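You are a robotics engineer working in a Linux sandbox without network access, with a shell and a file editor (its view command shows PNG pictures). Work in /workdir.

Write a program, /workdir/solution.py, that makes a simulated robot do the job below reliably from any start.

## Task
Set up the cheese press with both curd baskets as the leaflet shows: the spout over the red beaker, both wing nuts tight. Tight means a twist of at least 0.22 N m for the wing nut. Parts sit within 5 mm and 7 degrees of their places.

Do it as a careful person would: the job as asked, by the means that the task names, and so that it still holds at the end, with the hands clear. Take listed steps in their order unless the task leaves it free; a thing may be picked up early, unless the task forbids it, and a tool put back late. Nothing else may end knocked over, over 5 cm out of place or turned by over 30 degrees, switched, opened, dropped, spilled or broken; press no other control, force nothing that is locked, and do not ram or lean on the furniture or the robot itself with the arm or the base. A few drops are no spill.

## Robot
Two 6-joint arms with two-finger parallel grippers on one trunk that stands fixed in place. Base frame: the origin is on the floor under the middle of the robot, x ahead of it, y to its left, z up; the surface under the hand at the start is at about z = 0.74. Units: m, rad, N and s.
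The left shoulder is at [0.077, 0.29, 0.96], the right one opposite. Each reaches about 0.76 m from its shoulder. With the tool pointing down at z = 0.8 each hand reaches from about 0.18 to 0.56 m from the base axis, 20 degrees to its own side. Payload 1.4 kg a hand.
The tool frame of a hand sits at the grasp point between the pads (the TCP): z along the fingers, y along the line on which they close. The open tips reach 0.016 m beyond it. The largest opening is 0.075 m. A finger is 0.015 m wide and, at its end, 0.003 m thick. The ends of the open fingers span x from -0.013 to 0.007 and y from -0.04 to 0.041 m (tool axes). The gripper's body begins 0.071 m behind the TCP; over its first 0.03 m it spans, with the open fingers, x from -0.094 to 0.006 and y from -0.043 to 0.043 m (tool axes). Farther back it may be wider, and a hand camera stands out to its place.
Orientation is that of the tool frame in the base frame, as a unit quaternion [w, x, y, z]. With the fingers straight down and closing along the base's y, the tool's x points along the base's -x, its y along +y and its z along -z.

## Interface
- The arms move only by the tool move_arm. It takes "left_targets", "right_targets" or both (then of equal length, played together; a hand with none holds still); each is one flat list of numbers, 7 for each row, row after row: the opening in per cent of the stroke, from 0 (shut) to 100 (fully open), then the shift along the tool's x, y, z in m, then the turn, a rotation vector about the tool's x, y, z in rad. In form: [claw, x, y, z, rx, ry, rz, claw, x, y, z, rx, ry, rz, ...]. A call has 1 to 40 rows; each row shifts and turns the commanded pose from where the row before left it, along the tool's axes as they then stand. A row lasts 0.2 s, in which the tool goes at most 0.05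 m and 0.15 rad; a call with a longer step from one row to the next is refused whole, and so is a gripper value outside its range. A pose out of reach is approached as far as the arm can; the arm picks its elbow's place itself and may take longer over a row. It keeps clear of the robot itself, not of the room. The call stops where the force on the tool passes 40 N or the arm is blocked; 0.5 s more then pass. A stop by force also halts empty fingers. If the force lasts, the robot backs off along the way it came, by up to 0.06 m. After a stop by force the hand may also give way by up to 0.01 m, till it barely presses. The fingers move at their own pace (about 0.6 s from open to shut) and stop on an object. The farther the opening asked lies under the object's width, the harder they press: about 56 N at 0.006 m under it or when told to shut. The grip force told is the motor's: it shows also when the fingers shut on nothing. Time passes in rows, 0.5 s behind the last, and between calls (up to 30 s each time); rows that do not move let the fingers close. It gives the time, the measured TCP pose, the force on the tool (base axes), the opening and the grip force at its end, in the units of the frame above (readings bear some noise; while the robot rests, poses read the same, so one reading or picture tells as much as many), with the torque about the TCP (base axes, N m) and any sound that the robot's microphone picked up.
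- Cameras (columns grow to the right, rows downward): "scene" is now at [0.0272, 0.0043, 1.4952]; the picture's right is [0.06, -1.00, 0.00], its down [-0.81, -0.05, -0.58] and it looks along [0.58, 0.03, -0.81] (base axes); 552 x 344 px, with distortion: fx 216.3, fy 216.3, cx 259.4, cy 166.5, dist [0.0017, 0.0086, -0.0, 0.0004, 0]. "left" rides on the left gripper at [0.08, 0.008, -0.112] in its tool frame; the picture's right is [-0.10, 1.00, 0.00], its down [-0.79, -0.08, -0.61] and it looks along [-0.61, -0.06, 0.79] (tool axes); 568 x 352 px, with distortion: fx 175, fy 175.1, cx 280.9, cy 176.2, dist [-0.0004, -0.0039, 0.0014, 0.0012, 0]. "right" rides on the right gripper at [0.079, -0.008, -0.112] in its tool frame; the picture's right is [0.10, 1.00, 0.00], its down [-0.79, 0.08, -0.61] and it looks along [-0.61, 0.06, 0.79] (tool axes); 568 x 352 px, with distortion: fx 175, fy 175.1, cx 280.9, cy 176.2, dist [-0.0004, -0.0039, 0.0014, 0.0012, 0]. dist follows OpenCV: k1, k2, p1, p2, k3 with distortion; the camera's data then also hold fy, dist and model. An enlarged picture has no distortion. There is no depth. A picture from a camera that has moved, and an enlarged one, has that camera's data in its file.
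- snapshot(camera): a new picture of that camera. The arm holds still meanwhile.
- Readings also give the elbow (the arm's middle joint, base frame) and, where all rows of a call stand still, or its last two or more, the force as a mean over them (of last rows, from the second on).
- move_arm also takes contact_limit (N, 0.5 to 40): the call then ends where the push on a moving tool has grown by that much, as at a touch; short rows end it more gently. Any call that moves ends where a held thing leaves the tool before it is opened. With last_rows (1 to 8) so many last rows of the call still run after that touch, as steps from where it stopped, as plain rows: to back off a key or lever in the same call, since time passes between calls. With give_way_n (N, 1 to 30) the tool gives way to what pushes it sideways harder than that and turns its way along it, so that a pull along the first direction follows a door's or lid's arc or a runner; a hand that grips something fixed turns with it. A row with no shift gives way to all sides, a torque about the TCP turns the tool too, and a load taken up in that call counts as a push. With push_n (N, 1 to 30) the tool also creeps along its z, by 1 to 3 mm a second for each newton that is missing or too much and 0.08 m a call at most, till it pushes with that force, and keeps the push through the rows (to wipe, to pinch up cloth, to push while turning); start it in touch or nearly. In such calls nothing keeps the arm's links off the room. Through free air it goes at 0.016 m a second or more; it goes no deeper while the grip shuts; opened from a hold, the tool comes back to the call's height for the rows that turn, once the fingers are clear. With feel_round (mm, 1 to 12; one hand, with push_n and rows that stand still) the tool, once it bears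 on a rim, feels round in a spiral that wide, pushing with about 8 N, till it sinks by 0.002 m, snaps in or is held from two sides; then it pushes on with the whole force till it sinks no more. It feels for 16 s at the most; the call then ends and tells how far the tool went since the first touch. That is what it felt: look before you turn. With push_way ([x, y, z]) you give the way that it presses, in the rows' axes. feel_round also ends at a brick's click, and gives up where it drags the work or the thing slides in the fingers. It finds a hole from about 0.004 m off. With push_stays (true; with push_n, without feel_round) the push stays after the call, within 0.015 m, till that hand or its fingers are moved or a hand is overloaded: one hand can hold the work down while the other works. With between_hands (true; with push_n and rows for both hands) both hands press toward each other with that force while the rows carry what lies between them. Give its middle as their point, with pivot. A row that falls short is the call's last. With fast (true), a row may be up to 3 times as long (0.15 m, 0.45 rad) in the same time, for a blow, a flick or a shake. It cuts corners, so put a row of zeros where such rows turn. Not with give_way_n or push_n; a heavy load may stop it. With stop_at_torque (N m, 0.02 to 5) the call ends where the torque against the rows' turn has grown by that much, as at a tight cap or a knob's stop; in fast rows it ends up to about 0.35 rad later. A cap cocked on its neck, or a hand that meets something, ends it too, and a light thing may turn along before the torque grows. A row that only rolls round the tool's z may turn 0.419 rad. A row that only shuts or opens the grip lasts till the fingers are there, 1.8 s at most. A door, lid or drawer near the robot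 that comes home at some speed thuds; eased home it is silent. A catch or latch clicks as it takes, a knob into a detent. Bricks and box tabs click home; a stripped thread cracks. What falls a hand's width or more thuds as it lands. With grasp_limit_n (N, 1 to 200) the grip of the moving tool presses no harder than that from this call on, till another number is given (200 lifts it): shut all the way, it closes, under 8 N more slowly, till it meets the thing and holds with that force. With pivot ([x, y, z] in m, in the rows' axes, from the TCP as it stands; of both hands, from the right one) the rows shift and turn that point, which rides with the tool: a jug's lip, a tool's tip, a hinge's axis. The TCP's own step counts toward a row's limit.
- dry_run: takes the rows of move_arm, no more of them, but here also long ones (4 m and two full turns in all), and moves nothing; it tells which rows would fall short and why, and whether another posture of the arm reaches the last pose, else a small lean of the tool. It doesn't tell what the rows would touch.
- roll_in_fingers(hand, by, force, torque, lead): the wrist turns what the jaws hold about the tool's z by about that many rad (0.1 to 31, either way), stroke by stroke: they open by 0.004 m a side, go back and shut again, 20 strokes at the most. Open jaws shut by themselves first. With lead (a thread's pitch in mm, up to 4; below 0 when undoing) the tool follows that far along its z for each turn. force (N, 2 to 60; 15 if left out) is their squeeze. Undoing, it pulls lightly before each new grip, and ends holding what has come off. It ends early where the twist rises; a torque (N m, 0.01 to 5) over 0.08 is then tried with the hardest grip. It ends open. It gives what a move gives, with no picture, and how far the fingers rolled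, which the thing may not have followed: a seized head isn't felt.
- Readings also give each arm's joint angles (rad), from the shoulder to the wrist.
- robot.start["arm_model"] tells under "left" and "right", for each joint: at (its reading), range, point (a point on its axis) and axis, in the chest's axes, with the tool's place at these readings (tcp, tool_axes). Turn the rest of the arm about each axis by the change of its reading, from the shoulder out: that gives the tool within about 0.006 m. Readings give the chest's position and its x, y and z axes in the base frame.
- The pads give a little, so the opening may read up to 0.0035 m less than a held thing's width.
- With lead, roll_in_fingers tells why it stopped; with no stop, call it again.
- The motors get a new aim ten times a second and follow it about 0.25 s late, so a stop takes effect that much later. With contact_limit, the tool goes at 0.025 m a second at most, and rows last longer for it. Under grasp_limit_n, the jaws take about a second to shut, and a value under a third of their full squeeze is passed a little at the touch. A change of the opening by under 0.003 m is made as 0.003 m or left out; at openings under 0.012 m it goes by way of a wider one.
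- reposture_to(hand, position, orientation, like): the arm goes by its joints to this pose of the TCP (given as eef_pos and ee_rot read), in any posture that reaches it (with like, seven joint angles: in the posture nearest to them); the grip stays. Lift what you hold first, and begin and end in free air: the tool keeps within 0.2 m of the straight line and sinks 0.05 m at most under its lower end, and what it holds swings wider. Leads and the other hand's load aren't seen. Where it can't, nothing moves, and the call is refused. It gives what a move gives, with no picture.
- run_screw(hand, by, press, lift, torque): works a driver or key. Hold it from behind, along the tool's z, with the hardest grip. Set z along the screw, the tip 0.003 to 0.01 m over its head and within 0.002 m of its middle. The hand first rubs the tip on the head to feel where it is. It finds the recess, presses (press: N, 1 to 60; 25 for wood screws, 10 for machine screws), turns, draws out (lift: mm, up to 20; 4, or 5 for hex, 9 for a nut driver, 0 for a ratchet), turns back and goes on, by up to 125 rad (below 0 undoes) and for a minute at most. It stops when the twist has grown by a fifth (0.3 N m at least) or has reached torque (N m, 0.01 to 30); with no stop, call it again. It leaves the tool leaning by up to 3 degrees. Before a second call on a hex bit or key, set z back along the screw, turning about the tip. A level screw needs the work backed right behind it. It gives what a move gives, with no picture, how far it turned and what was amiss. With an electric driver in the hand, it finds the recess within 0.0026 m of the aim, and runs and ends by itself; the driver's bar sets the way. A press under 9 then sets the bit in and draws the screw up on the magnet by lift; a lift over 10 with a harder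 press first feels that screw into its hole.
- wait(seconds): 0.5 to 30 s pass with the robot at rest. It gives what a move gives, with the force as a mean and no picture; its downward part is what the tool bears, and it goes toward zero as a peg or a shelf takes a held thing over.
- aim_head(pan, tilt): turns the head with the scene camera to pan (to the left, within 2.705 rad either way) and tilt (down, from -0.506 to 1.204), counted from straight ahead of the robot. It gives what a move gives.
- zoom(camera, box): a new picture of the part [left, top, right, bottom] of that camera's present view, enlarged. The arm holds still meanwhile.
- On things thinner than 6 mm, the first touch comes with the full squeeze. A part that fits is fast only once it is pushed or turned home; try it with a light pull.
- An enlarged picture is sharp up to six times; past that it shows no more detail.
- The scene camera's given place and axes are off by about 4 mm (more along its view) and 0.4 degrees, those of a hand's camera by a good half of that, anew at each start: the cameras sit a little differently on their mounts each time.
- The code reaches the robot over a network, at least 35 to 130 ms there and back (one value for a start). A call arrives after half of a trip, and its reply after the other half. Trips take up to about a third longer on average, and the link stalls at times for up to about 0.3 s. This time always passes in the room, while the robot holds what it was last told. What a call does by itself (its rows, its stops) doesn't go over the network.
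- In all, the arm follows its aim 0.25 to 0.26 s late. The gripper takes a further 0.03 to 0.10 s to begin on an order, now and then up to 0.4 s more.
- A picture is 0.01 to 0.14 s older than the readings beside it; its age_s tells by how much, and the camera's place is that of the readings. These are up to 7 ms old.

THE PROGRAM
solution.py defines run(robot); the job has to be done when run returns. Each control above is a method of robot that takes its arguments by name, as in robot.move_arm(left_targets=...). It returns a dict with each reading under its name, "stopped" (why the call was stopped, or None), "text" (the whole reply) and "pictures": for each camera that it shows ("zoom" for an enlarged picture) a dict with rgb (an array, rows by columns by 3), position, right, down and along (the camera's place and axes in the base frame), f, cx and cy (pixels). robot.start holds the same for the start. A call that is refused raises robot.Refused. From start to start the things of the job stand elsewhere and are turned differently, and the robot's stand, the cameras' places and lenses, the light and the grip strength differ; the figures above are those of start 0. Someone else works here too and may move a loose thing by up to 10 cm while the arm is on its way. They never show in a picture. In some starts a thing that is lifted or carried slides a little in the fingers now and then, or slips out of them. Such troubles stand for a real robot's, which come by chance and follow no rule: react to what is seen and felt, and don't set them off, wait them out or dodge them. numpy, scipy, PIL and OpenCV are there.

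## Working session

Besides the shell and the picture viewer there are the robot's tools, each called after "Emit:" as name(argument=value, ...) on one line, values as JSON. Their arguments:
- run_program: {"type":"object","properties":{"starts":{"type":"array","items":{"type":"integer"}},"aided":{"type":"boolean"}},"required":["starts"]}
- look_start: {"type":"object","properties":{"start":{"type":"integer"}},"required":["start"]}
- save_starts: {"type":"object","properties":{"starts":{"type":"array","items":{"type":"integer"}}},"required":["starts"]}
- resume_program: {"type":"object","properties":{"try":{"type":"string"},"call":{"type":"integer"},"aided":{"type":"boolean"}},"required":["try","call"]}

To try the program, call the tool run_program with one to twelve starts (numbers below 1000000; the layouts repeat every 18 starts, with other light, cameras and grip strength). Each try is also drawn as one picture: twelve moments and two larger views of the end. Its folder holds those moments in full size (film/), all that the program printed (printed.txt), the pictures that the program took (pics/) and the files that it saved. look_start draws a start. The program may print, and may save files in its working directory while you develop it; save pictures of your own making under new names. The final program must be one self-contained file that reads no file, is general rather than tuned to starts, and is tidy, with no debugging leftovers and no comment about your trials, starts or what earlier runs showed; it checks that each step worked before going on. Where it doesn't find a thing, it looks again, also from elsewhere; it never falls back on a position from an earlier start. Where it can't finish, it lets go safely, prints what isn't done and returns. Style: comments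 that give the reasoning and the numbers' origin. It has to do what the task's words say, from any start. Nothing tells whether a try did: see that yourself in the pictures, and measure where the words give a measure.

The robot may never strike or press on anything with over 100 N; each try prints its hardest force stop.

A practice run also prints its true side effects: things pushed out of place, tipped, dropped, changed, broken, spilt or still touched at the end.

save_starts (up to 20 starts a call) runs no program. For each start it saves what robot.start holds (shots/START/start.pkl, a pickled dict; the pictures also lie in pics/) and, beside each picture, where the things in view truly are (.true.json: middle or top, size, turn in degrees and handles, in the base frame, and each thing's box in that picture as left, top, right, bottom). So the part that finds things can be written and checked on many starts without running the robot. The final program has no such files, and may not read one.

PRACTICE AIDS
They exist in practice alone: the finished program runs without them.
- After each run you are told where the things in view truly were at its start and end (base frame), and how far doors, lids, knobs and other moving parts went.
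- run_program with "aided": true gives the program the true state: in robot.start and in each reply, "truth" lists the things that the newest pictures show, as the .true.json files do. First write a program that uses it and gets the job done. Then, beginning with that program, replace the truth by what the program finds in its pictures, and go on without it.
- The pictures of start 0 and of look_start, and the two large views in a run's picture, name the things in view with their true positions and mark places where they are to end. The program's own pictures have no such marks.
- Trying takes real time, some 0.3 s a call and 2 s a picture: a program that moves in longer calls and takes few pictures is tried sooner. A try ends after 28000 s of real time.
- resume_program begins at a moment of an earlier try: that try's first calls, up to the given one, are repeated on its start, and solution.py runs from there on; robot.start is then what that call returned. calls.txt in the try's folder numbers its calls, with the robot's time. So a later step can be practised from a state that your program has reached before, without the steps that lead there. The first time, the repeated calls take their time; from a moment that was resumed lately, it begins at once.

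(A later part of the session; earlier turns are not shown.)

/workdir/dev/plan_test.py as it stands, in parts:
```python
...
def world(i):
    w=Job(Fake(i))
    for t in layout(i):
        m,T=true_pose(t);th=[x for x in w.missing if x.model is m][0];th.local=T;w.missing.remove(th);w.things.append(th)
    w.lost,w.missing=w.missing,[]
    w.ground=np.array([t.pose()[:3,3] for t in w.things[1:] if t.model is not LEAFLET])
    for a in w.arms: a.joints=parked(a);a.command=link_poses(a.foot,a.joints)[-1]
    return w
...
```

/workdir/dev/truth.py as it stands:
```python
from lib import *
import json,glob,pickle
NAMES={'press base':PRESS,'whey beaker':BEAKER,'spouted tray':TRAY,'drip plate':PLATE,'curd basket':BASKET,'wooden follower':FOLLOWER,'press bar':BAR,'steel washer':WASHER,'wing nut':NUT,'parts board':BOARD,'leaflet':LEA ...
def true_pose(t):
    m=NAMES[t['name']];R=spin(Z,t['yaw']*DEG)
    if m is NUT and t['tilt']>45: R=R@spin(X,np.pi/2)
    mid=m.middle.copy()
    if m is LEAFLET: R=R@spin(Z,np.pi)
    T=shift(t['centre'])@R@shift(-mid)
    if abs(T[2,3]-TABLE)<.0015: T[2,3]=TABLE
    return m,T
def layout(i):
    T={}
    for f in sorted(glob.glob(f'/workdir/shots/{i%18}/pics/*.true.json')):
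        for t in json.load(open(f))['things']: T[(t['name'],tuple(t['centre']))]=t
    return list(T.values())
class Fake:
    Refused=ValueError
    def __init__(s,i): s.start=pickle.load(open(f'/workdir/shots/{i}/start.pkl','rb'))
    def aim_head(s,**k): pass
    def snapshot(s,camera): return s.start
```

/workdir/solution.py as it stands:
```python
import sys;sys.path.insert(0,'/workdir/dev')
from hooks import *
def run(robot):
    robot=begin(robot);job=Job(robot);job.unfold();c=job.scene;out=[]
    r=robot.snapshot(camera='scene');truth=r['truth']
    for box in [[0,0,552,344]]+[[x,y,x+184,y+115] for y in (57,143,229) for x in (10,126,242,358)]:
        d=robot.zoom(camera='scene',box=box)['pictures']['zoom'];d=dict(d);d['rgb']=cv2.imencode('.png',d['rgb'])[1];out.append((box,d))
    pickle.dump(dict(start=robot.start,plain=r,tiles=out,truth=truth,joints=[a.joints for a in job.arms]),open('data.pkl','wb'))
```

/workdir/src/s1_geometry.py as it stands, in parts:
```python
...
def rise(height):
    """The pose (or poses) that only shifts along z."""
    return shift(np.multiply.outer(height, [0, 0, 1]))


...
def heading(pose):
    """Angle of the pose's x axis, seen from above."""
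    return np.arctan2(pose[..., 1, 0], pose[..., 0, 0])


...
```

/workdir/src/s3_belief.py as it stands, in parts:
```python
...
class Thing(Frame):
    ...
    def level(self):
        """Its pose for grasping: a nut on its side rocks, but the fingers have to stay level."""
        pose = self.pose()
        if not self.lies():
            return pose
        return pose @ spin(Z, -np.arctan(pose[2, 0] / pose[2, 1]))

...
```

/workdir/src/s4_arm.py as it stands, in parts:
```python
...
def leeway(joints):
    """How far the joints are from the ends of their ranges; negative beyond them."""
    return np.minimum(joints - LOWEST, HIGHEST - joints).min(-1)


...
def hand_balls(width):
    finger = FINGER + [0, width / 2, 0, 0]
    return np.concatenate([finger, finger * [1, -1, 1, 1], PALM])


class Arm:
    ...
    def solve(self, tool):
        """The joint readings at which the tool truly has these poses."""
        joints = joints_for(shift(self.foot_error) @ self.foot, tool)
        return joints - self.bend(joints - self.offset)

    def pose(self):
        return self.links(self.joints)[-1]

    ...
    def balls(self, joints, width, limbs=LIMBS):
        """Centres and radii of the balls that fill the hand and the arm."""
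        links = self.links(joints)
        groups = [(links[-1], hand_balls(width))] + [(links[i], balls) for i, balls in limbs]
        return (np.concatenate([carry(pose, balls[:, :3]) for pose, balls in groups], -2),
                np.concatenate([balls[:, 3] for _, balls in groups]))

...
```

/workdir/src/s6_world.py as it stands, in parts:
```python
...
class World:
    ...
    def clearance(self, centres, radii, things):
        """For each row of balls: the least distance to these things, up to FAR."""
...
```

```bash
cd /workdir; cat > dev/t18.py <<'E'
from plan_test import *
for i in (2,10,17,4):
    w=world(i);n=min(w.all(NUT),key=lambda n:n.pose()[0,3]);P=n.level();print(i,P[:3,3],'wing dir',heading(P)/DEG,'axis',np.arctan2(P[1,2],P[0,2])/DEG,'press',w.press.pose()[:2,3],heading(w.press.pose())/DEG)
    for k,p in enumerate(PINCHES[NUT]):
        T=(P@p.tools).reshape(-1,4,4)
        for arm in w.arms:
            for t in T[T[:,2,2]<-.5]:
                q=arm.solve(np.stack([t,rise(HOVER)@t]));lw=leeway(q).min()
                if lw<-.15: continue
                c,r=arm.balls(q,p.opening);r=r+np.r_[(0.016 - hand_balls(0)[:, 2]) / 20, [0.01] * 10].clip(0, 0.01)
                d={th.model.name:w.clearance(c,r,[th]).min() for th in w.things if th is not n and th.model in(PRESS,CHASSIS)};d['table']=(c[...,2]-r).min()-TABLE
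                if min(d.values())>-.025: print('  ',k,arm.side,'lean %.0f'%np.degrees(np.arcsin(-t[2,0])),'xdir %.0f'%(heading(t)/DEG),'lw %.2f J%d'%(lw,np.minimum(q-LOWEST,HIGHEST-q).min(0).argmin()+1),{a:round(b*1e3) for a,b in d.items()})
E
python dev/t18.py; grep -n CHASSIS runs/*/solution.py | head -3; git log 2>/dev/null | head -3
```

```text
2 [0.1807 0.0404 0.748 ] wing dir 147.0 axis 56.99999999999999 press [0.3672 0.113 ] 178.0
   0 left lean 0 xdir -123 lw 0.12 J6 {'chassis': -20, 'press': -1, 'table': 2}
   0 left lean -10 xdir -123 lw 0.22 J6 {'chassis': -15, 'press': -10, 'table': 1}
   0 left lean -40 xdir -123 lw 0.52 J6 {'chassis': -6, 'press': -22, 'table': -2}
   0 right lean 0 xdir -123 lw 0.69 J4 {'chassis': -20, 'press': -1, 'table': 2}
   0 right lean -10 xdir -123 lw 0.43 J4 {'chassis': -15, 'press': -10, 'table': 1}
   0 right lean -20 xdir -123 lw 0.15 J4 {'chassis': -10, 'press': -15, 'table': 1}
   1 left lean -0 xdir 147 lw 0.91 J4 {'chassis': -15, 'press': 16, 'table': 2}
   1 left lean -10 xdir 147 lw 0.72 J4 {'chassis': -1, 'press': 11, 'table': 1}
   1 left lean -20 xdir 147 lw 0.53 J4 {'chassis': 1, 'press': 7, 'table': 1}
   1 left lean -30 xdir 147 lw 0.33 J4 {'chassis': 1, 'press': -3, 'table': 1}
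   1 left lean -40 xdir 147 lw 0.12 J4 {'chassis': 1, 'press': -5, 'table': -2}
   1 left lean -50 xdir 147 lw -0.09 J4 {'chassis': 2, 'press': -6, 'table': -21}
   1 left lean 0 xdir 147 lw 0.91 J4 {'chassis': -15, 'press': 16, 'table': 2}
   1 left lean -10 xdir 147 lw 0.72 J4 {'chassis': -1, 'press': 11, 'table': 1}
   1 left lean -20 xdir 147 lw 0.53 J4 {'chassis': 1, 'press': 7, 'table': 1}
   1 left lean -30 xdir 147 lw 0.33 J4 {'chassis': 1, 'press': -3, 'table': 1}
   1 left lean -40 xdir 147 lw 0.12 J4 {'chassis': 1, 'press': -5, 'table': -2}
   1 left lean -50 xdir 147 lw -0.09 J4 {'chassis': 2, 'press': -6, 'table': -21}
   1 right lean -0 xdir 147 lw 0.38 J6 {'chassis': -15, 'press': -13, 'table': 2}
   1 right lean -10 xdir 147 lw 0.45 J6 {'chassis': -1, 'press': -5, 'table': 1}
   1 right lean -20 xdir 147 lw 0.53 J6 {'chassis': 1, 'press': 7, 'table': 1}
   1 right lean -30 xdir 147 lw 0.61 J6 {'chassis': 1, 'press': -3, 'table': 1}
   1 right lean -40 xdir 147 lw 0.70 J6 {'chassis': 1, 'press': -5, 'table': -2}
   1 right lean -50 xdir 147 lw 0.69 J5 {'chassis': 2, 'press': -6, 'table': -21}
   1 right lean 50 xdir -33 lw 0.40 J6 {'chassis': -9, 'press': 12, 'table': -2}
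   1 right lean 40 xdir -33 lw 0.51 J6 {'chassis': -25, 'press': -1, 'table': 1}
   1 right lean 0 xdir 147 lw 0.38 J6 {'chassis': -15, 'press': -13, 'table': 2}
   1 right lean -10 xdir 147 lw 0.45 J6 {'chassis': -1, 'press': -5, 'table': 1}
   1 right lean -20 xdir 147 lw 0.53 J6 {'chassis': 1, 'press': 7, 'table': 1}
   1 right lean -30 xdir 147 lw 0.61 J6 {'chassis': 1, 'press': -3, 'table': 1}
   1 right lean -40 xdir 147 lw 0.70 J6 {'chassis': 1, 'press': -5, 'table': -2}
   1 right lean -50 xdir 147 lw 0.69 J5 {'chassis': 2, 'press': -6, 'table': -21}
   1 right lean 50 xdir -33 lw 0.40 J6 {'chassis': -9, 'press': 12, 'table': -2}
   1 right lean 40 xdir -33 lw 0.51 J6 {'chassis': -25, 'press': -1, 'table': 1}
10 [0.1696 0.1169 0.748 ] wing dir 65.0 axis -25.000000000000004 press [0.355  0.0728] -88.0
   0 left lean 0 xdir 155 lw 0.67 J3 {'chassis': -15, 'press': 8, 'table': 2}
   0 left lean -10 xdir 155 lw 0.82 J4 {'chassis': -1, 'press': 6, 'table': 1}
   0 left lean -20 xdir 155 lw 0.65 J4 {'chassis': -3, 'press': -3, 'table': 1}
   0 left lean -30 xdir 155 lw 0.48 J4 {'chassis': -3, 'press': -17, 'table': 1}
   0 right lean 0 xdir 155 lw 0.45 J6 {'chassis': -15, 'press': 8, 'table': 2}
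   0 right lean -10 xdir 155 lw 0.51 J6 {'chassis': -1, 'press': 6, 'table': 1}
   0 right lean -20 xdir 155 lw 0.58 J6 {'chassis': -3, 'press': -3, 'table': 1}
   0 right lean -30 xdir 155 lw 0.65 J6 {'chassis': -3, 'press': -16, 'table': 1}
   0 right lean -40 xdir 155 lw 0.65 J4 {'chassis': -3, 'press': -22, 'table': -2}
   1 left lean -10 xdir -115 lw 0.23 J6 {'chassis': -24, 'press': 9, 'table': 1}
   1 left lean -20 xdir -115 lw 0.32 J3 {'chassis': -19, 'press': 7, 'table': 1}
   1 left lean -30 xdir -115 lw 0.33 J3 {'chassis': -14, 'press': -5, 'table': 1}
   1 left lean -40 xdir -115 lw 0.37 J3 {'chassis': -11, 'press': -18, 'table': -2}
   1 left lean -50 xdir -115 lw 0.42 J3 {'chassis': -10, 'press': -21, 'table': -21}
   1 left lean -10 xdir -115 lw 0.23 J6 {'chassis': -24, 'press': 9, 'table': 1}
   1 left lean -20 xdir -115 lw 0.32 J3 {'chassis': -19, 'press': 7, 'table': 1}
   1 left lean -30 xdir -115 lw 0.33 J3 {'chassis': -14, 'press': -5, 'table': 1}
   1 left lean -40 xdir -115 lw 0.37 J3 {'chassis': -11, 'press': -18, 'table': -2}
   1 left lean -50 xdir -115 lw 0.42 J3 {'chassis': -10, 'press': -21, 'table': -21}
   1 right lean -10 xdir -115 lw 0.12 J3 {'chassis': -24, 'press': 9, 'table': 1}
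   1 right lean -10 xdir -115 lw 0.12 J3 {'chassis': -24, 'press': 9, 'table': 1}
17 [ 0.1861 -0.2309  0.748 ] wing dir 149.0 axis 58.99999999999999 press [0.396  0.1646] -91.0
   0 left lean 50 xdir 59 lw 0.86 J5 {'chassis': -18, 'press': 50, 'table': -2}
   0 right lean 0 xdir -121 lw 0.39 J3 {'chassis': -16, 'press': 50, 'table': 2}
   0 right lean -10 xdir -121 lw 0.54 J3 {'chassis': -11, 'press': 50, 'table': 1}
   0 right lean -20 xdir -121 lw 0.69 J3 {'chassis': -6, 'press': 50, 'table': 1}
   0 right lean -30 xdir -121 lw 0.62 J4 {'chassis': -2, 'press': 50, 'table': 1}
   0 right lean -40 xdir -121 lw 0.47 J4 {'chassis': -1, 'press': 50, 'table': -2}
   0 right lean -50 xdir -121 lw 0.32 J4 {'chassis': -1, 'press': 38, 'table': -21}
   1 right lean -0 xdir 149 lw 0.31 J3 {'chassis': -15, 'press': 50, 'table': 2}
   1 right lean -10 xdir 149 lw 0.42 J3 {'chassis': -1, 'press': 50, 'table': 1}
   1 right lean -20 xdir 149 lw 0.54 J3 {'chassis': 6, 'press': 50, 'table': 1}
   1 right lean -30 xdir 149 lw 0.67 J3 {'chassis': 6, 'press': 50, 'table': 1}
   1 right lean -40 xdir 149 lw 0.63 J4 {'chassis': 7, 'press': 50, 'table': -2}
   1 right lean -50 xdir 149 lw 0.50 J4 {'chassis': 7, 'press': 50, 'table': -21}
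   1 right lean 0 xdir 149 lw 0.31 J3 {'chassis': -15, 'press': 50, 'table': 2}
   1 right lean -10 xdir 149 lw 0.42 J3 {'chassis': -1, 'press': 50, 'table': 1}
   1 right lean -20 xdir 149 lw 0.54 J3 {'chassis': 6, 'press': 50, 'table': 1}
   1 right lean -30 xdir 149 lw 0.67 J3 {'chassis': 6, 'press': 50, 'table': 1}
   1 right lean -40 xdir 149 lw 0.63 J4 {'chassis': 7, 'press': 50, 'table': -2}
   1 right lean -50 xdir 149 lw 0.50 J4 {'chassis': 7, 'press': 50, 'table': -21}
4 [ 0.2015 -0.029   0.748 ] wing dir 90.0 axis -3.508354649267438e-15 press [0.5049 0.1471] -85.0
   0 left lean 30 xdir -0 lw -0.14 J6 {'chassis': 2, 'press': 33, 'table': 1}
   0 left lean 20 xdir -0 lw -0.02 J6 {'chassis': -15, 'press': 50, 'table': 1}
   0 left lean 0 xdir 180 lw 0.78 J4 {'chassis': -15, 'press': 50, 'table': 2}
   0 left lean -10 xdir 180 lw 0.65 J4 {'chassis': -1, 'press': 50, 'table': 1}
   0 left lean -20 xdir 180 lw 0.51 J4 {'chassis': 10, 'press': 50, 'table': 1}
   0 left lean -30 xdir 180 lw 0.35 J4 {'chassis': 15, 'press': 50, 'table': 1}
   0 left lean -40 xdir 180 lw 0.16 J4 {'chassis': 40, 'press': 38, 'table': -2}
   0 left lean -50 xdir 180 lw -0.06 J4 {'chassis': 43, 'press': 14, 'table': -21}
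   0 right lean 20 xdir -0 lw -0.11 J6 {'chassis': -15, 'press': 50, 'table': 1}
   0 right lean 0 xdir 180 lw 0.88 J4 {'chassis': -15, 'press': 50, 'table': 2}
   0 right lean -10 xdir 180 lw 0.75 J4 {'chassis': -1, 'press': 50, 'table': 1}
   0 right lean -20 xdir 180 lw 0.61 J4 {'chassis': 10, 'press': 50, 'table': 1}
   0 right lean -30 xdir 180 lw 0.45 J4 {'chassis': 15, 'press': 49, 'table': 1}
   0 right lean -40 xdir 180 lw 0.27 J4 {'chassis': 40, 'press': 16, 'table': -2}
   0 right lean -50 xdir 180 lw 0.08 J4 {'chassis': 43, 'press': -21, 'table': -21}
   1 left lean -0 xdir 90 lw 0.74 J4 {'chassis': -2, 'press': 50, 'table': 2}
   1 left lean -10 xdir 90 lw 0.50 J4 {'chassis': -2, 'press': 50, 'table': 1}
   1 left lean -20 xdir 90 lw 0.25 J4 {'chassis': -2, 'press': 50, 'table': 1}
   1 left lean -30 xdir 90 lw -0.03 J4 {'chassis': -2, 'press': 50, 'table': 1}
   1 left lean 50 xdir 90 lw 0.46 J3 {'chassis': -2, 'press': 50, 'table': -2}
   1 left lean 40 xdir 90 lw 0.60 J3 {'chassis': -2, 'press': 50, 'table': 1}
   1 left lean 30 xdir 90 lw 0.76 J3 {'chassis': -2, 'press': 50, 'table': 1}
   1 left lean 20 xdir 90 lw 0.94 J3 {'chassis': -2, 'press': 50, 'table': 1}
   1 left lean 10 xdir 90 lw 0.97 J4 {'chassis': -2, 'press': 50, 'table': 1}
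   1 left lean 50 xdir 90 lw 0.46 J3 {'chassis': -2, 'press': 50, 'table': -2}
   1 left lean 40 xdir 90 lw 0.60 J3 {'chassis': -2, 'press': 50, 'table': 1}
   1 left lean 30 xdir 90 lw 0.76 J3 {'chassis': -2, 'press': 50, 'table': 1}
   1 left lean 20 xdir 90 lw 0.94 J3 {'chassis': -2, 'press': 50, 'table': 1}
   1 left lean 10 xdir 90 lw 0.97 J4 {'chassis': -2, 'press': 50, 'table': 1}
   1 left lean 0 xdir 90 lw 0.74 J4 {'chassis': -2, 'press': 50, 'table': 2}
   1 left lean -10 xdir 90 lw 0.50 J4 {'chassis': -2, 'press': 50, 'table': 1}
   1 left lean -20 xdir 90 lw 0.25 J4 {'chassis': -2, 'press': 50, 'table': 1}
   1 left lean -30 xdir 90 lw -0.03 J4 {'chassis': -2, 'press': 50, 'table': 1}
   1 right lean 50 xdir -90 lw 0.28 J3 {'chassis': -2, 'press': 50, 'table': -2}
   1 right lean 40 xdir -90 lw 0.40 J3 {'chassis': -2, 'press': 50, 'table': 1}
   1 right lean 30 xdir -90 lw 0.55 J3 {'chassis': -2, 'press': 50, 'table': 1}
   1 right lean 20 xdir -90 lw 0.71 J3 {'chassis': -2, 'press': 50, 'table': 1}
   1 right lean 10 xdir -90 lw 0.88 J3 {'chassis': -2, 'press': 50, 'table': 1}
   1 right lean 0 xdir -90 lw 0.85 J4 {'chassis': -2, 'press': 50, 'table': 2}
   1 right lean -10 xdir -90 lw 0.65 J4 {'chassis': -2, 'press': 50, 'table': 1}
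   1 right lean -20 xdir -90 lw 0.44 J4 {'chassis': -2, 'press': 50, 'table': 1}
   1 right lean -30 xdir -90 lw 0.23 J4 {'chassis': -2, 'press': 50, 'table': 1}
   1 right lean -40 xdir -90 lw -0.00 J4 {'chassis': -2, 'press': 50, 'table': -2}
   1 right lean -0 xdir -90 lw 0.85 J4 {'chassis': -2, 'press': 50, 'table': 2}
   1 right lean -10 xdir -90 lw 0.65 J4 {'chassis': -2, 'press': 50, 'table': 1}
   1 right lean -20 xdir -90 lw 0.44 J4 {'chassis': -2, 'press': 50, 'table': 1}
   1 right lean -30 xdir -90 lw 0.23 J4 {'chassis': -2, 'press': 50, 'table': 1}
   1 right lean -40 xdir -90 lw -0.00 J4 {'chassis': -2, 'press': 50, 'table': -2}
   1 right lean 50 xdir -90 lw 0.28 J3 {'chassis': -2, 'press': 50, 'table': -2}
   1 right lean 40 xdir -90 lw 0.40 J3 {'chassis': -2, 'press': 50, 'table': 1}
   1 right lean 30 xdir -90 lw 0.55 J3 {'chassis': -2, 'press': 50, 'table': 1}
   1 right lean 20 xdir -90 lw 0.71 J3 {'chassis': -2, 'press': 50, 'table': 1}
   1 right lean 10 xdir -90 lw 0.88 J3 {'chassis': -2, 'press': 50, 'table': 1}
```

```bash
cd /workdir; ls; wc -l src/*.py dev/*.py
```

```text
dev
pics
runs
shots
solution.py
src
start0
tools
view
    34 src/s0_head.py
    88 src/s1_geometry.py
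   175 src/s2_shapes.py
   113 src/s3_belief.py
   291 src/s4_arm.py
   213 src/s5_vision.py
   221 src/s6_world.py
   184 src/s6x_search.py
   149 src/s7_grasps.py
   104 src/s8_swing.py
   522 src/s9_job.py
   106 dev/core0.py
    17 dev/data.py
    55 dev/geo2.py
    31 dev/geo_parts.py
    15 dev/geo_press.py
   109 dev/hooks.py
    19 dev/kin0.py
     4 dev/lib.py
    42 dev/plan_test.py
    17 dev/t.py
     7 dev/t10.py
     9 dev/t11.py
     8 dev/t12.py
     8 dev/t13.py
    13 dev/t14.py
     8 dev/t15.py
    23 dev/t16.py
    22 dev/t17.py
    12 dev/t18.py
    11 dev/t19.py
    26 dev/t2.py
    33 dev/t3.py
     8 dev/t4.py
    11 dev/t5.py
    14 dev/t6.py
    13 dev/t7.py
    10 dev/t8.py
    18 dev/t9.py
    21 dev/truth.py
   129 dev/vis0.py
  2913 total
```

```bash
cd /workdir; cat src/s0_head.py src/s1_geometry.py src/s2_shapes.py src/s3_belief.py
```

```text
"""Sets up the cheese press in the leaflet's order.

The arms' readings are degrees off, while the parts fit within a millimetre.  So the program
keeps one Kalman filter over the arms' errors, the cameras' mounts and every part's pose, and
feeds it with edge-model fits from enlarged pictures.  Contact is sensed as lag: the soft arm
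falls behind its command when something bears it.

Poses are 4x4 matrices, in metres and radians.  The parts' sizes are written in millimetres;
they were measured in enlarged pictures of the parts.
"""
from contextlib import contextmanager, suppress

import cv2
import numpy as np
from scipy.linalg import block_diag
from scipy.sparse.csgraph import dijkstra
from scipy.spatial import ConvexHull
from scipy.spatial.transform import Rotation

MM = 1e-3
DEG = np.pi / 180
X, Y, Z = range(3)
TABLE = 0.74    # height of the table top, from the task
RANDOM = np.random.default_rng(0)   # all searches draw from this, so a run can be repeated


class Trouble(Exception):
    """A step did not work out."""


class Slip(Trouble):
    """What the fingers held has left them."""


# ---------------------------------------------------------------------------- poses

def shift(offset):
    """The pose (or poses) that only shifts."""
    offset = np.asarray(offset, float)
    pose = np.zeros(offset.shape[:-1] + (4, 4)) + np.eye(4)
    pose[..., :3, 3] = offset
    return pose


def rise(height):
    """The pose (or poses) that only shifts along z."""
    return shift(np.multiply.outer(height, [0, 0, 1]))


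def spin(axis, angle):
    """The pose (or poses) that only turns about X, Y or Z."""
    angle = np.asarray(angle, float)
    i, j = (axis + 1) % 3, (axis + 2) % 3
    pose = np.zeros(angle.shape + (4, 4)) + np.eye(4)
    pose[..., i, i] = pose[..., j, j] = np.cos(angle)
    pose[..., j, i] = np.sin(angle)
    pose[..., i, j] = -np.sin(angle)
    return pose


def nudge(step):
    """The pose (or poses) of a step: three numbers of shift, then a rotation vector."""
    step = np.asarray(step, float)
    pose = shift(step[..., :3])
    turns = Rotation.from_rotvec(step[..., 3:].reshape(-1, 3))
    pose[..., :3, :3] = turns.as_matrix().reshape(step.shape[:-1] + (3, 3))
    return pose


def inverse(pose):
    back = np.zeros_like(pose) + np.eye(4)
    back[..., :3, :3] = np.swapaxes(pose[..., :3, :3], -1, -2)
    back[..., :3, 3:] = -back[..., :3, :3] @ pose[..., :3, 3:]
    return back


def gap(start, end):
    """The step that leads from start to end, in start's axes."""
    between = inverse(start) @ end
    turn = Rotation.from_matrix(between[..., :3, :3]).as_rotvec()
    return np.concatenate([between[..., :3, 3], turn], -1)


def carry(pose, points):
    """Points given in the pose's axes, in the axes that the pose is given in."""
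    points = np.asarray(points, float)
    if points.ndim == 1:
        return pose[..., :3, :3] @ points + pose[..., :3, 3]
    return points @ np.swapaxes(pose[..., :3, :3], -1, -2) + pose[..., None, :3, 3]


def adjoint(pose):
    """Takes a small step in the pose's axes to the same step in the outer axes."""
    turn = pose[:3, :3]
    matrix = block_diag(turn, turn)
    matrix[:3, 3:] = np.cross(pose[:3, 3], turn.T).T
    return matrix


def length(vector):
    return np.sqrt(np.einsum('...i,...i->...', vector, vector))


def heading(pose):
    """Angle of the pose's x axis, seen from above."""
    return np.arctan2(pose[..., 1, 0], pose[..., 0, 0])


def tilt(pose):
    """Angle between the pose's z axis and the vertical."""
    return np.arccos(np.clip(pose[..., 2, 2], -1, 1))


def upright(pose, height):
    """The pose with its tilt taken out, set at the given height."""
    return shift([pose[0, 3], pose[1, 3], height]) @ spin(Z, heading(pose))


def wrapped(angle, period=2 * np.pi):
    return (angle + period / 2) % period - period / 2


# ---------------------------------------------------------------------------- shapes
# A part is a list of tubes and prisms.  Each gives the edges that a camera would see, tells
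# which points it hides from an eye, and how far points are from it.

SKIN = 0.3 * MM     # a shape is shrunk by this much when hiding, so that its own edges show


def shares(span, spacing, least):
    """Evenly spread shares of a span, about the spacing apart."""
    count = max(least, int(span / spacing))
    return (np.arange(count) + 0.5) / count


class Tube:
    """An upright tube, or a cylinder if inner is 0.  Sizes are given in mm."""

    def __init__(self, outer, inner, low, high, at=(0, 0), shows='top mouth foot sides'):
        self.outer, self.inner, self.low, self.high = np.multiply([outer, inner, low, high], MM)
        self.at = np.array([*at, 0]) * MM
        self.shows = shows

    def edges(self, eye, spacing):
        angle = 2 * np.pi * shares(2 * np.pi * self.outer, spacing, 16)
        out = np.stack([np.cos(angle), np.sin(angle), 0 * angle], 1)
        circles = (('top', self.outer, self.high), ('mouth', self.inner, self.high),
                   ('foot', self.outer, self.low), ('throat', self.inner, self.low))
        edges = [(self.at + radius * out + [0, 0, z], out[:, [1, 0, 2]] * [-1, 1, 0])
                 for name, radius, z in circles if radius and name in self.shows]
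        if 'sides' in self.shows:
            x, y, _ = eye - self.at
            z = self.low + (self.high - self.low) * shares(self.high - self.low, spacing, 2)
            for side in (-1, 1):
                graze = np.arctan2(y, x) + side * np.arccos(min(1, self.outer / np.hypot(x, y)))
                foot = self.at + self.outer * np.array([np.cos(graze), np.sin(graze), 0])
                edges.append((foot + np.outer(z, [0, 0, 1]), np.tile([0, 0, 1.], (len(z), 1))))
        return edges

    def hides(self, points, eye):
        start, ray = points - self.at, eye - points
        climb = np.where(np.abs(ray[:, 2]) < 1e-9, 1e-9, ray[:, 2])
        ends = (np.array([[self.low + SKIN], [self.high - SKIN]]) - start[:, 2]) / climb
        run = (ray[:, :2] ** 2).sum(1) + 1e-12
        nearest = -(start[:, :2] * ray[:, :2]).sum(1) / run
        miss = (start[:, :2] ** 2).sum(1) - nearest ** 2 * run

        def half_chord(radius):
            return np.sqrt(np.maximum(radius ** 2 - miss, 0) / run)

        wall = half_chord(self.outer - SKIN)
        enter = np.maximum(np.maximum(ends.min(0), nearest - wall), 0)
        leave = np.minimum(np.minimum(ends.max(0), nearest + wall), 1)
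        bore = half_chord(self.inner + SKIN) if self.inner else 0
        return (leave > enter) & ((enter < nearest - bore) | (leave > nearest + bore))

    def distance(self, points):
        radius = length(points[:, :2] - self.at[:2])
        across = np.maximum(radius - self.outer, self.inner - radius if self.inner else -1)
        along = np.maximum(points[:, 2] - self.high, self.low - points[:, 2])
        return (np.hypot(np.maximum(across, 0), np.maximum(along, 0))
                + np.minimum(np.maximum(across, along), 0))


class Prism:
    """A convex outline swept along an axis from low to high.  Sizes are given in mm."""

    def __init__(self, outline, low, high, axis=Z, shows=True):
        outline, n = np.array(outline, float), len(outline)
        corners = np.concatenate([np.insert(outline, axis, end, 1) for end in (low, high)]) * MM
        self.faces = np.unique(ConvexHull(corners).equations.round(9), axis=0)
        self.lines = [(corners[a], corners[b] - corners[a]) for i in range(n * shows)
                      for a, b in ((i, (i + 1) % n), (n + i, n + (i + 1) % n), (i, n + i))]
        self.corners = corners

    def edges(self, eye, spacing):
        edges = []
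        for start, run in self.lines:
            points = start + np.outer(shares(length(run), spacing, 1), run)
            edges.append((points, np.tile(run / length(run), (len(points), 1))))
        return edges

    def hides(self, points, eye):
        height = points @ self.faces[:, :3].T + self.faces[:, 3] + SKIN
        climb = (eye - points) @ self.faces[:, :3].T
        crossing = -height / np.where(np.abs(climb) < 1e-12, 1e-12, climb)
        enter = np.where(climb < 0, crossing, 0).max(1).clip(0)
        return enter < np.where(climb >= 0, crossing, 1).min(1).clip(None, 1)

    def distance(self, points):
        return (points @ self.faces[:, :3].T + self.faces[:, 3]).max(1)


def box(x0, x1, y0, y1, z0, z1, **options):
    return Prism([(x0, y0), (x1, y0), (x1, y1), (x0, y1)], z0, z1, **options)


class Model:
    """The shapes of one kind of part, with a ball round them all for quick tests.

    rough (mm) is how far its edges may lie off the true ones.
    """

    def __init__(self, name, shapes, mass=0.0, rough=0.15):
        self.name, self.shapes, self.mass, self.rough = name, shapes, mass, rough * MM
        hull = np.concatenate([shape.corners if isinstance(shape, Prism) else shape.at + [
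            (shape.outer * np.cos(angle), shape.outer * np.sin(angle), z)
            for angle in np.arange(16) * np.pi / 8 for z in (shape.low, shape.high)]
            for shape in shapes])
        self.hull = hull
        self.round = all(isinstance(shape, Tube) for shape in shapes)
        self.middle = (hull.min(0) + hull.max(0)) / 2
        self.radius = length(hull - self.middle).max()
        self.height = hull[:, 2].max()
        points = RANDOM.uniform(hull.min(0), hull.max(0), (5000, 3))
        self.inside = points[self.distance(points) < 0][:80]

    def outline(self, eye, f):
        """Points on the edges that the part itself leaves in view, their tangents and edges.

        They lie about 6 pixels apart in a picture of focal length f.
        """
        spacing = max(6 * self.distance(eye[None])[0] / f, 0.7 * MM)
        edges = [edge for shape in self.shapes for edge in shape.edges(eye, spacing)]
        points, tangents = (np.concatenate(column) for column in zip(*edges))
        number = np.repeat(np.arange(len(edges)), [len(edge[0]) for edge in edges])
        seen = ~self.hides(points, eye)
        return points[seen], tangents[seen], number[seen]

    def hides(self, points, eye):
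        return np.any([shape.hides(points, eye) for shape in self.shapes], 0)

    def distance(self, points):
        return np.min([shape.distance(points) for shape in self.shapes], 0)


# Each part's origin lies under its middle.  The press has its rods along x and the beaker's
# ring toward -y; the tray has its spout toward -y; the nut has its wings along x.
ROD_X, ROD_TOP, RING_Y, PLINTH, PEDESTAL = 88, 223, -82.7, 22, 58
WING = [(8.2, 1.4), (12, 2.1), (21.9, 11.1), (21.9, 19.9), (18.1, 23), (12.9, 21), (6.9, 11.4)]
PRESS = Model('press', [
    box(-112, 112, -118, 70, 4, PLINTH),
    Tube(56, 0, PLINTH, PEDESTAL),
    Tube(27, 23, PLINTH, 24.2, at=(0, RING_Y), shows='top mouth'),
    *[Tube(3.8, 0, PLINTH, 63, at=(x, y), shows='sides') for x in (-42.7, 42.7)
      for y in (-42.7, 42.7)],
    *[Tube(3.8, 0, 30, ROD_TOP - 1.5, at=(x, 0), shows='sides') for x in (-ROD_X, ROD_X)],
    *[Tube(2.9, 0, ROD_TOP - 1.5, ROD_TOP, at=(x, 0), shows='top')
      for x in (-ROD_X, ROD_X)]])
BEAKER = Model('beaker', [Tube(22, 18.9, 1, 32), Tube(21, 0, 0, 3, shows='')], 0.03)
TRAY = Model('tray', [Tube(55, 52.4, 1.6, 18, shows='top mouth foot'),
                      Tube(53, 0, 0, 4, shows=''), box(-9, 9, -76, -54, 3, 11.6)], 0.1)
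PLATE = Model('drip plate', [Tube(55, 52.4, 8.5, 25, shows='top mouth foot'),
                             Tube(53, 0, 7, 11, shows=''), Tube(26, 23, 0, 7, shows='')], 0.12)
BASKET = Model('basket', [Tube(48, 45.4, 50.4, 52, shows='top'),
                          Tube(48, 43.9, 1.4, 50.4, shows='mouth foot sides'),
                          Tube(44, 0, 0, 28, shows='top')], 0.25)
FOLLOWER = Model('follower', [Tube(42.5, 0, 2, 11, shows='top foot'),
                              Tube(22, 0, 0, 30.5, shows=''), Tube(22, 0, 11, 12, shows='foot'),
                              Tube(20.4, 0, 30.5, 32, shows='top')], 0.06)
BAR = Model('bar', [box(-108, 108, -17, 17, 0, 18),
                    *[Tube(4.7, 0, 17, 18, at=(x, 0), shows='top')
                      for x in (-ROD_X, ROD_X)]], 0.08)
WASHER = Model('washer', [Tube(12, 4.5, 0, 2, shows='top mouth')])
NUT = Model('wing nut', [Tube(8.35, 4.2, 0, 11.1),
                         *[Prism(np.multiply(WING, [side, 1]), -1.85, 1.85, axis=Y)
                           for side in (-1, 1)]])
# All that will stand on the pedestal in the end.
STACK = Model('stack', [Tube(55, 0, PEDESTAL, 186), box(-108, 108, -17, 17, 186, 204)])
RAILS = (25, 72)
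BOARD = Model('parts board', [box(-22, 22, -95, 95, 0, 8),
                              *[box(-20, 20, y - 4.2, y + 4.2, 8, 16) for y in RAILS]], rough=0.5)
LEAFLET = Model('leaflet', [Prism([(-140, 0), (53, 0), (0, 265)], -210, 210, axis=X)], rough=3)
# The grey plate that carries the shoulders, in the base frame above the table's height.
CHASSIS = Model('chassis', [box(-400, 162, -432, 432, -100, 130, shows=False)])


# ---------------------------------------------------------------------------- belief

class Belief:
    """One Kalman filter over everything that is known only roughly.

    Its members hold their own estimates; each gives pose(), jacobian() (the small step of that
    pose, in the base frame, for each of the filter's numbers) and correct(step).
    """

    def __init__(self):
        self.cov = np.zeros((0, 0))
        self.members = []

    def enrol(self, member, sigma):
        first = len(self.cov)
        self.cov = block_diag(self.cov, np.diag(np.square(sigma)))
        self.members.append(member)
        return slice(first, len(self.cov))

    def fade(self, slots, keep, doubt):
        """Keeps a share of what is known of these numbers and adds fresh doubt (a covariance)."""
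        self.cov[slots, :] *= keep
        self.cov[:, slots] *= keep
        self.cov[slots, slots] += doubt

    def relative(self, observer, thing):
        """The thing's pose in the observer's axes, and its jacobian in the thing's axes."""
        pose = thing.pose()
        jacobian = adjoint(inverse(pose)) @ (thing.jacobian() - observer.jacobian())
        return inverse(observer.pose()) @ pose, jacobian

    def doubt(self, observer, thing):
        jacobian = self.relative(observer, thing)[1]
        return jacobian @ self.cov @ jacobian.T

    def fuse(self, observer, thing, seen, information, pull):
        """Takes in a fit: the relative pose seen, its information, and the edges' pull there."""
        taken = np.zeros(len(self.cov))
        for _ in range(3):      # repeated, since the first corrections are some degrees large
            expected, jacobian = self.relative(observer, thing)
            spread = self.cov @ jacobian.T
            gain = spread @ np.linalg.inv(np.eye(6) + information @ jacobian @ spread)
            step = gain @ (information @ (gap(expected, seen) + jacobian @ taken) + pull) - taken
            for member in self.members:
                member.correct(step[member.slots])
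            taken += step
        self.cov -= gain @ information @ spread.T
        self.cov = (self.cov + self.cov.T) / 2


def sigmas(across, height, tipping, turning):
    """Six standard deviations of a pose from four, given in mm and degrees."""
    return np.array([across * MM] * 2 + [height * MM] + [tipping * DEG] * 2 + [turning * DEG])


class Frame:
    """A pose relative to a parent (None: the base frame), as a member of the belief."""

    def __init__(self, belief, parent, local, sigma):
        self.belief, self.parent, self.local = belief, parent, local
        self.slots = belief.enrol(self, sigma)

    def pose(self):
        return self.parent.pose() @ self.local if self.parent else self.local

    def jacobian(self):
        jacobian = self.parent.jacobian() if self.parent else np.zeros((6, len(self.belief.cov)))
        jacobian[:, self.slots] += adjoint(self.pose())
        return jacobian

    def correct(self, step):
        self.local = self.local @ nudge(step)

    def put(self, parent, pose, doubt):
        """Starts afresh from this pose in the base frame, from now on riding on the parent."""
        self.parent = parent
        self.local = inverse(parent.pose()) @ pose if parent else pose
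        self.belief.fade(self.slots, 0, doubt)

    def loosen(self, doubt):
        self.belief.fade(self.slots, 1, doubt)


class Thing(Frame):
    def __init__(self, belief, model, pose):
        super().__init__(belief, None, pose, np.zeros(6))
        self.model = model

    def lies(self):
        return tilt(self.pose()) > 60 * DEG

    def level(self):
        """Its pose for grasping: a nut on its side rocks, but the fingers have to stay level."""
        pose = self.pose()
        if not self.lies():
            return pose
        return pose @ spin(Z, -np.arctan(pose[2, 0] / pose[2, 1]))

    def doubts(self, across, height, tipping, turning):
        """The covariance, in its own axes, for sigmas() about its middle in the base's axes."""
        pose = self.pose()
        spread = adjoint(inverse(pose) @ shift(carry(pose, self.model.middle))) * sigmas(
            across, height, tipping, turning)
        if self.model.round:    # its turn cannot be seen, so it is left as it is
            spread[5] = 0
        return spread @ spread.T

    def rests(self, across, turning):
        """The doubts of a part that rests on a level surface."""
        rocking = np.diag([0, 0, 0, 0, 0, 10 * DEG * self.lies()]) ** 2
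        return self.doubts(across, 0.3, 2 if self.lies() else 0.3, turning) + rocking
```

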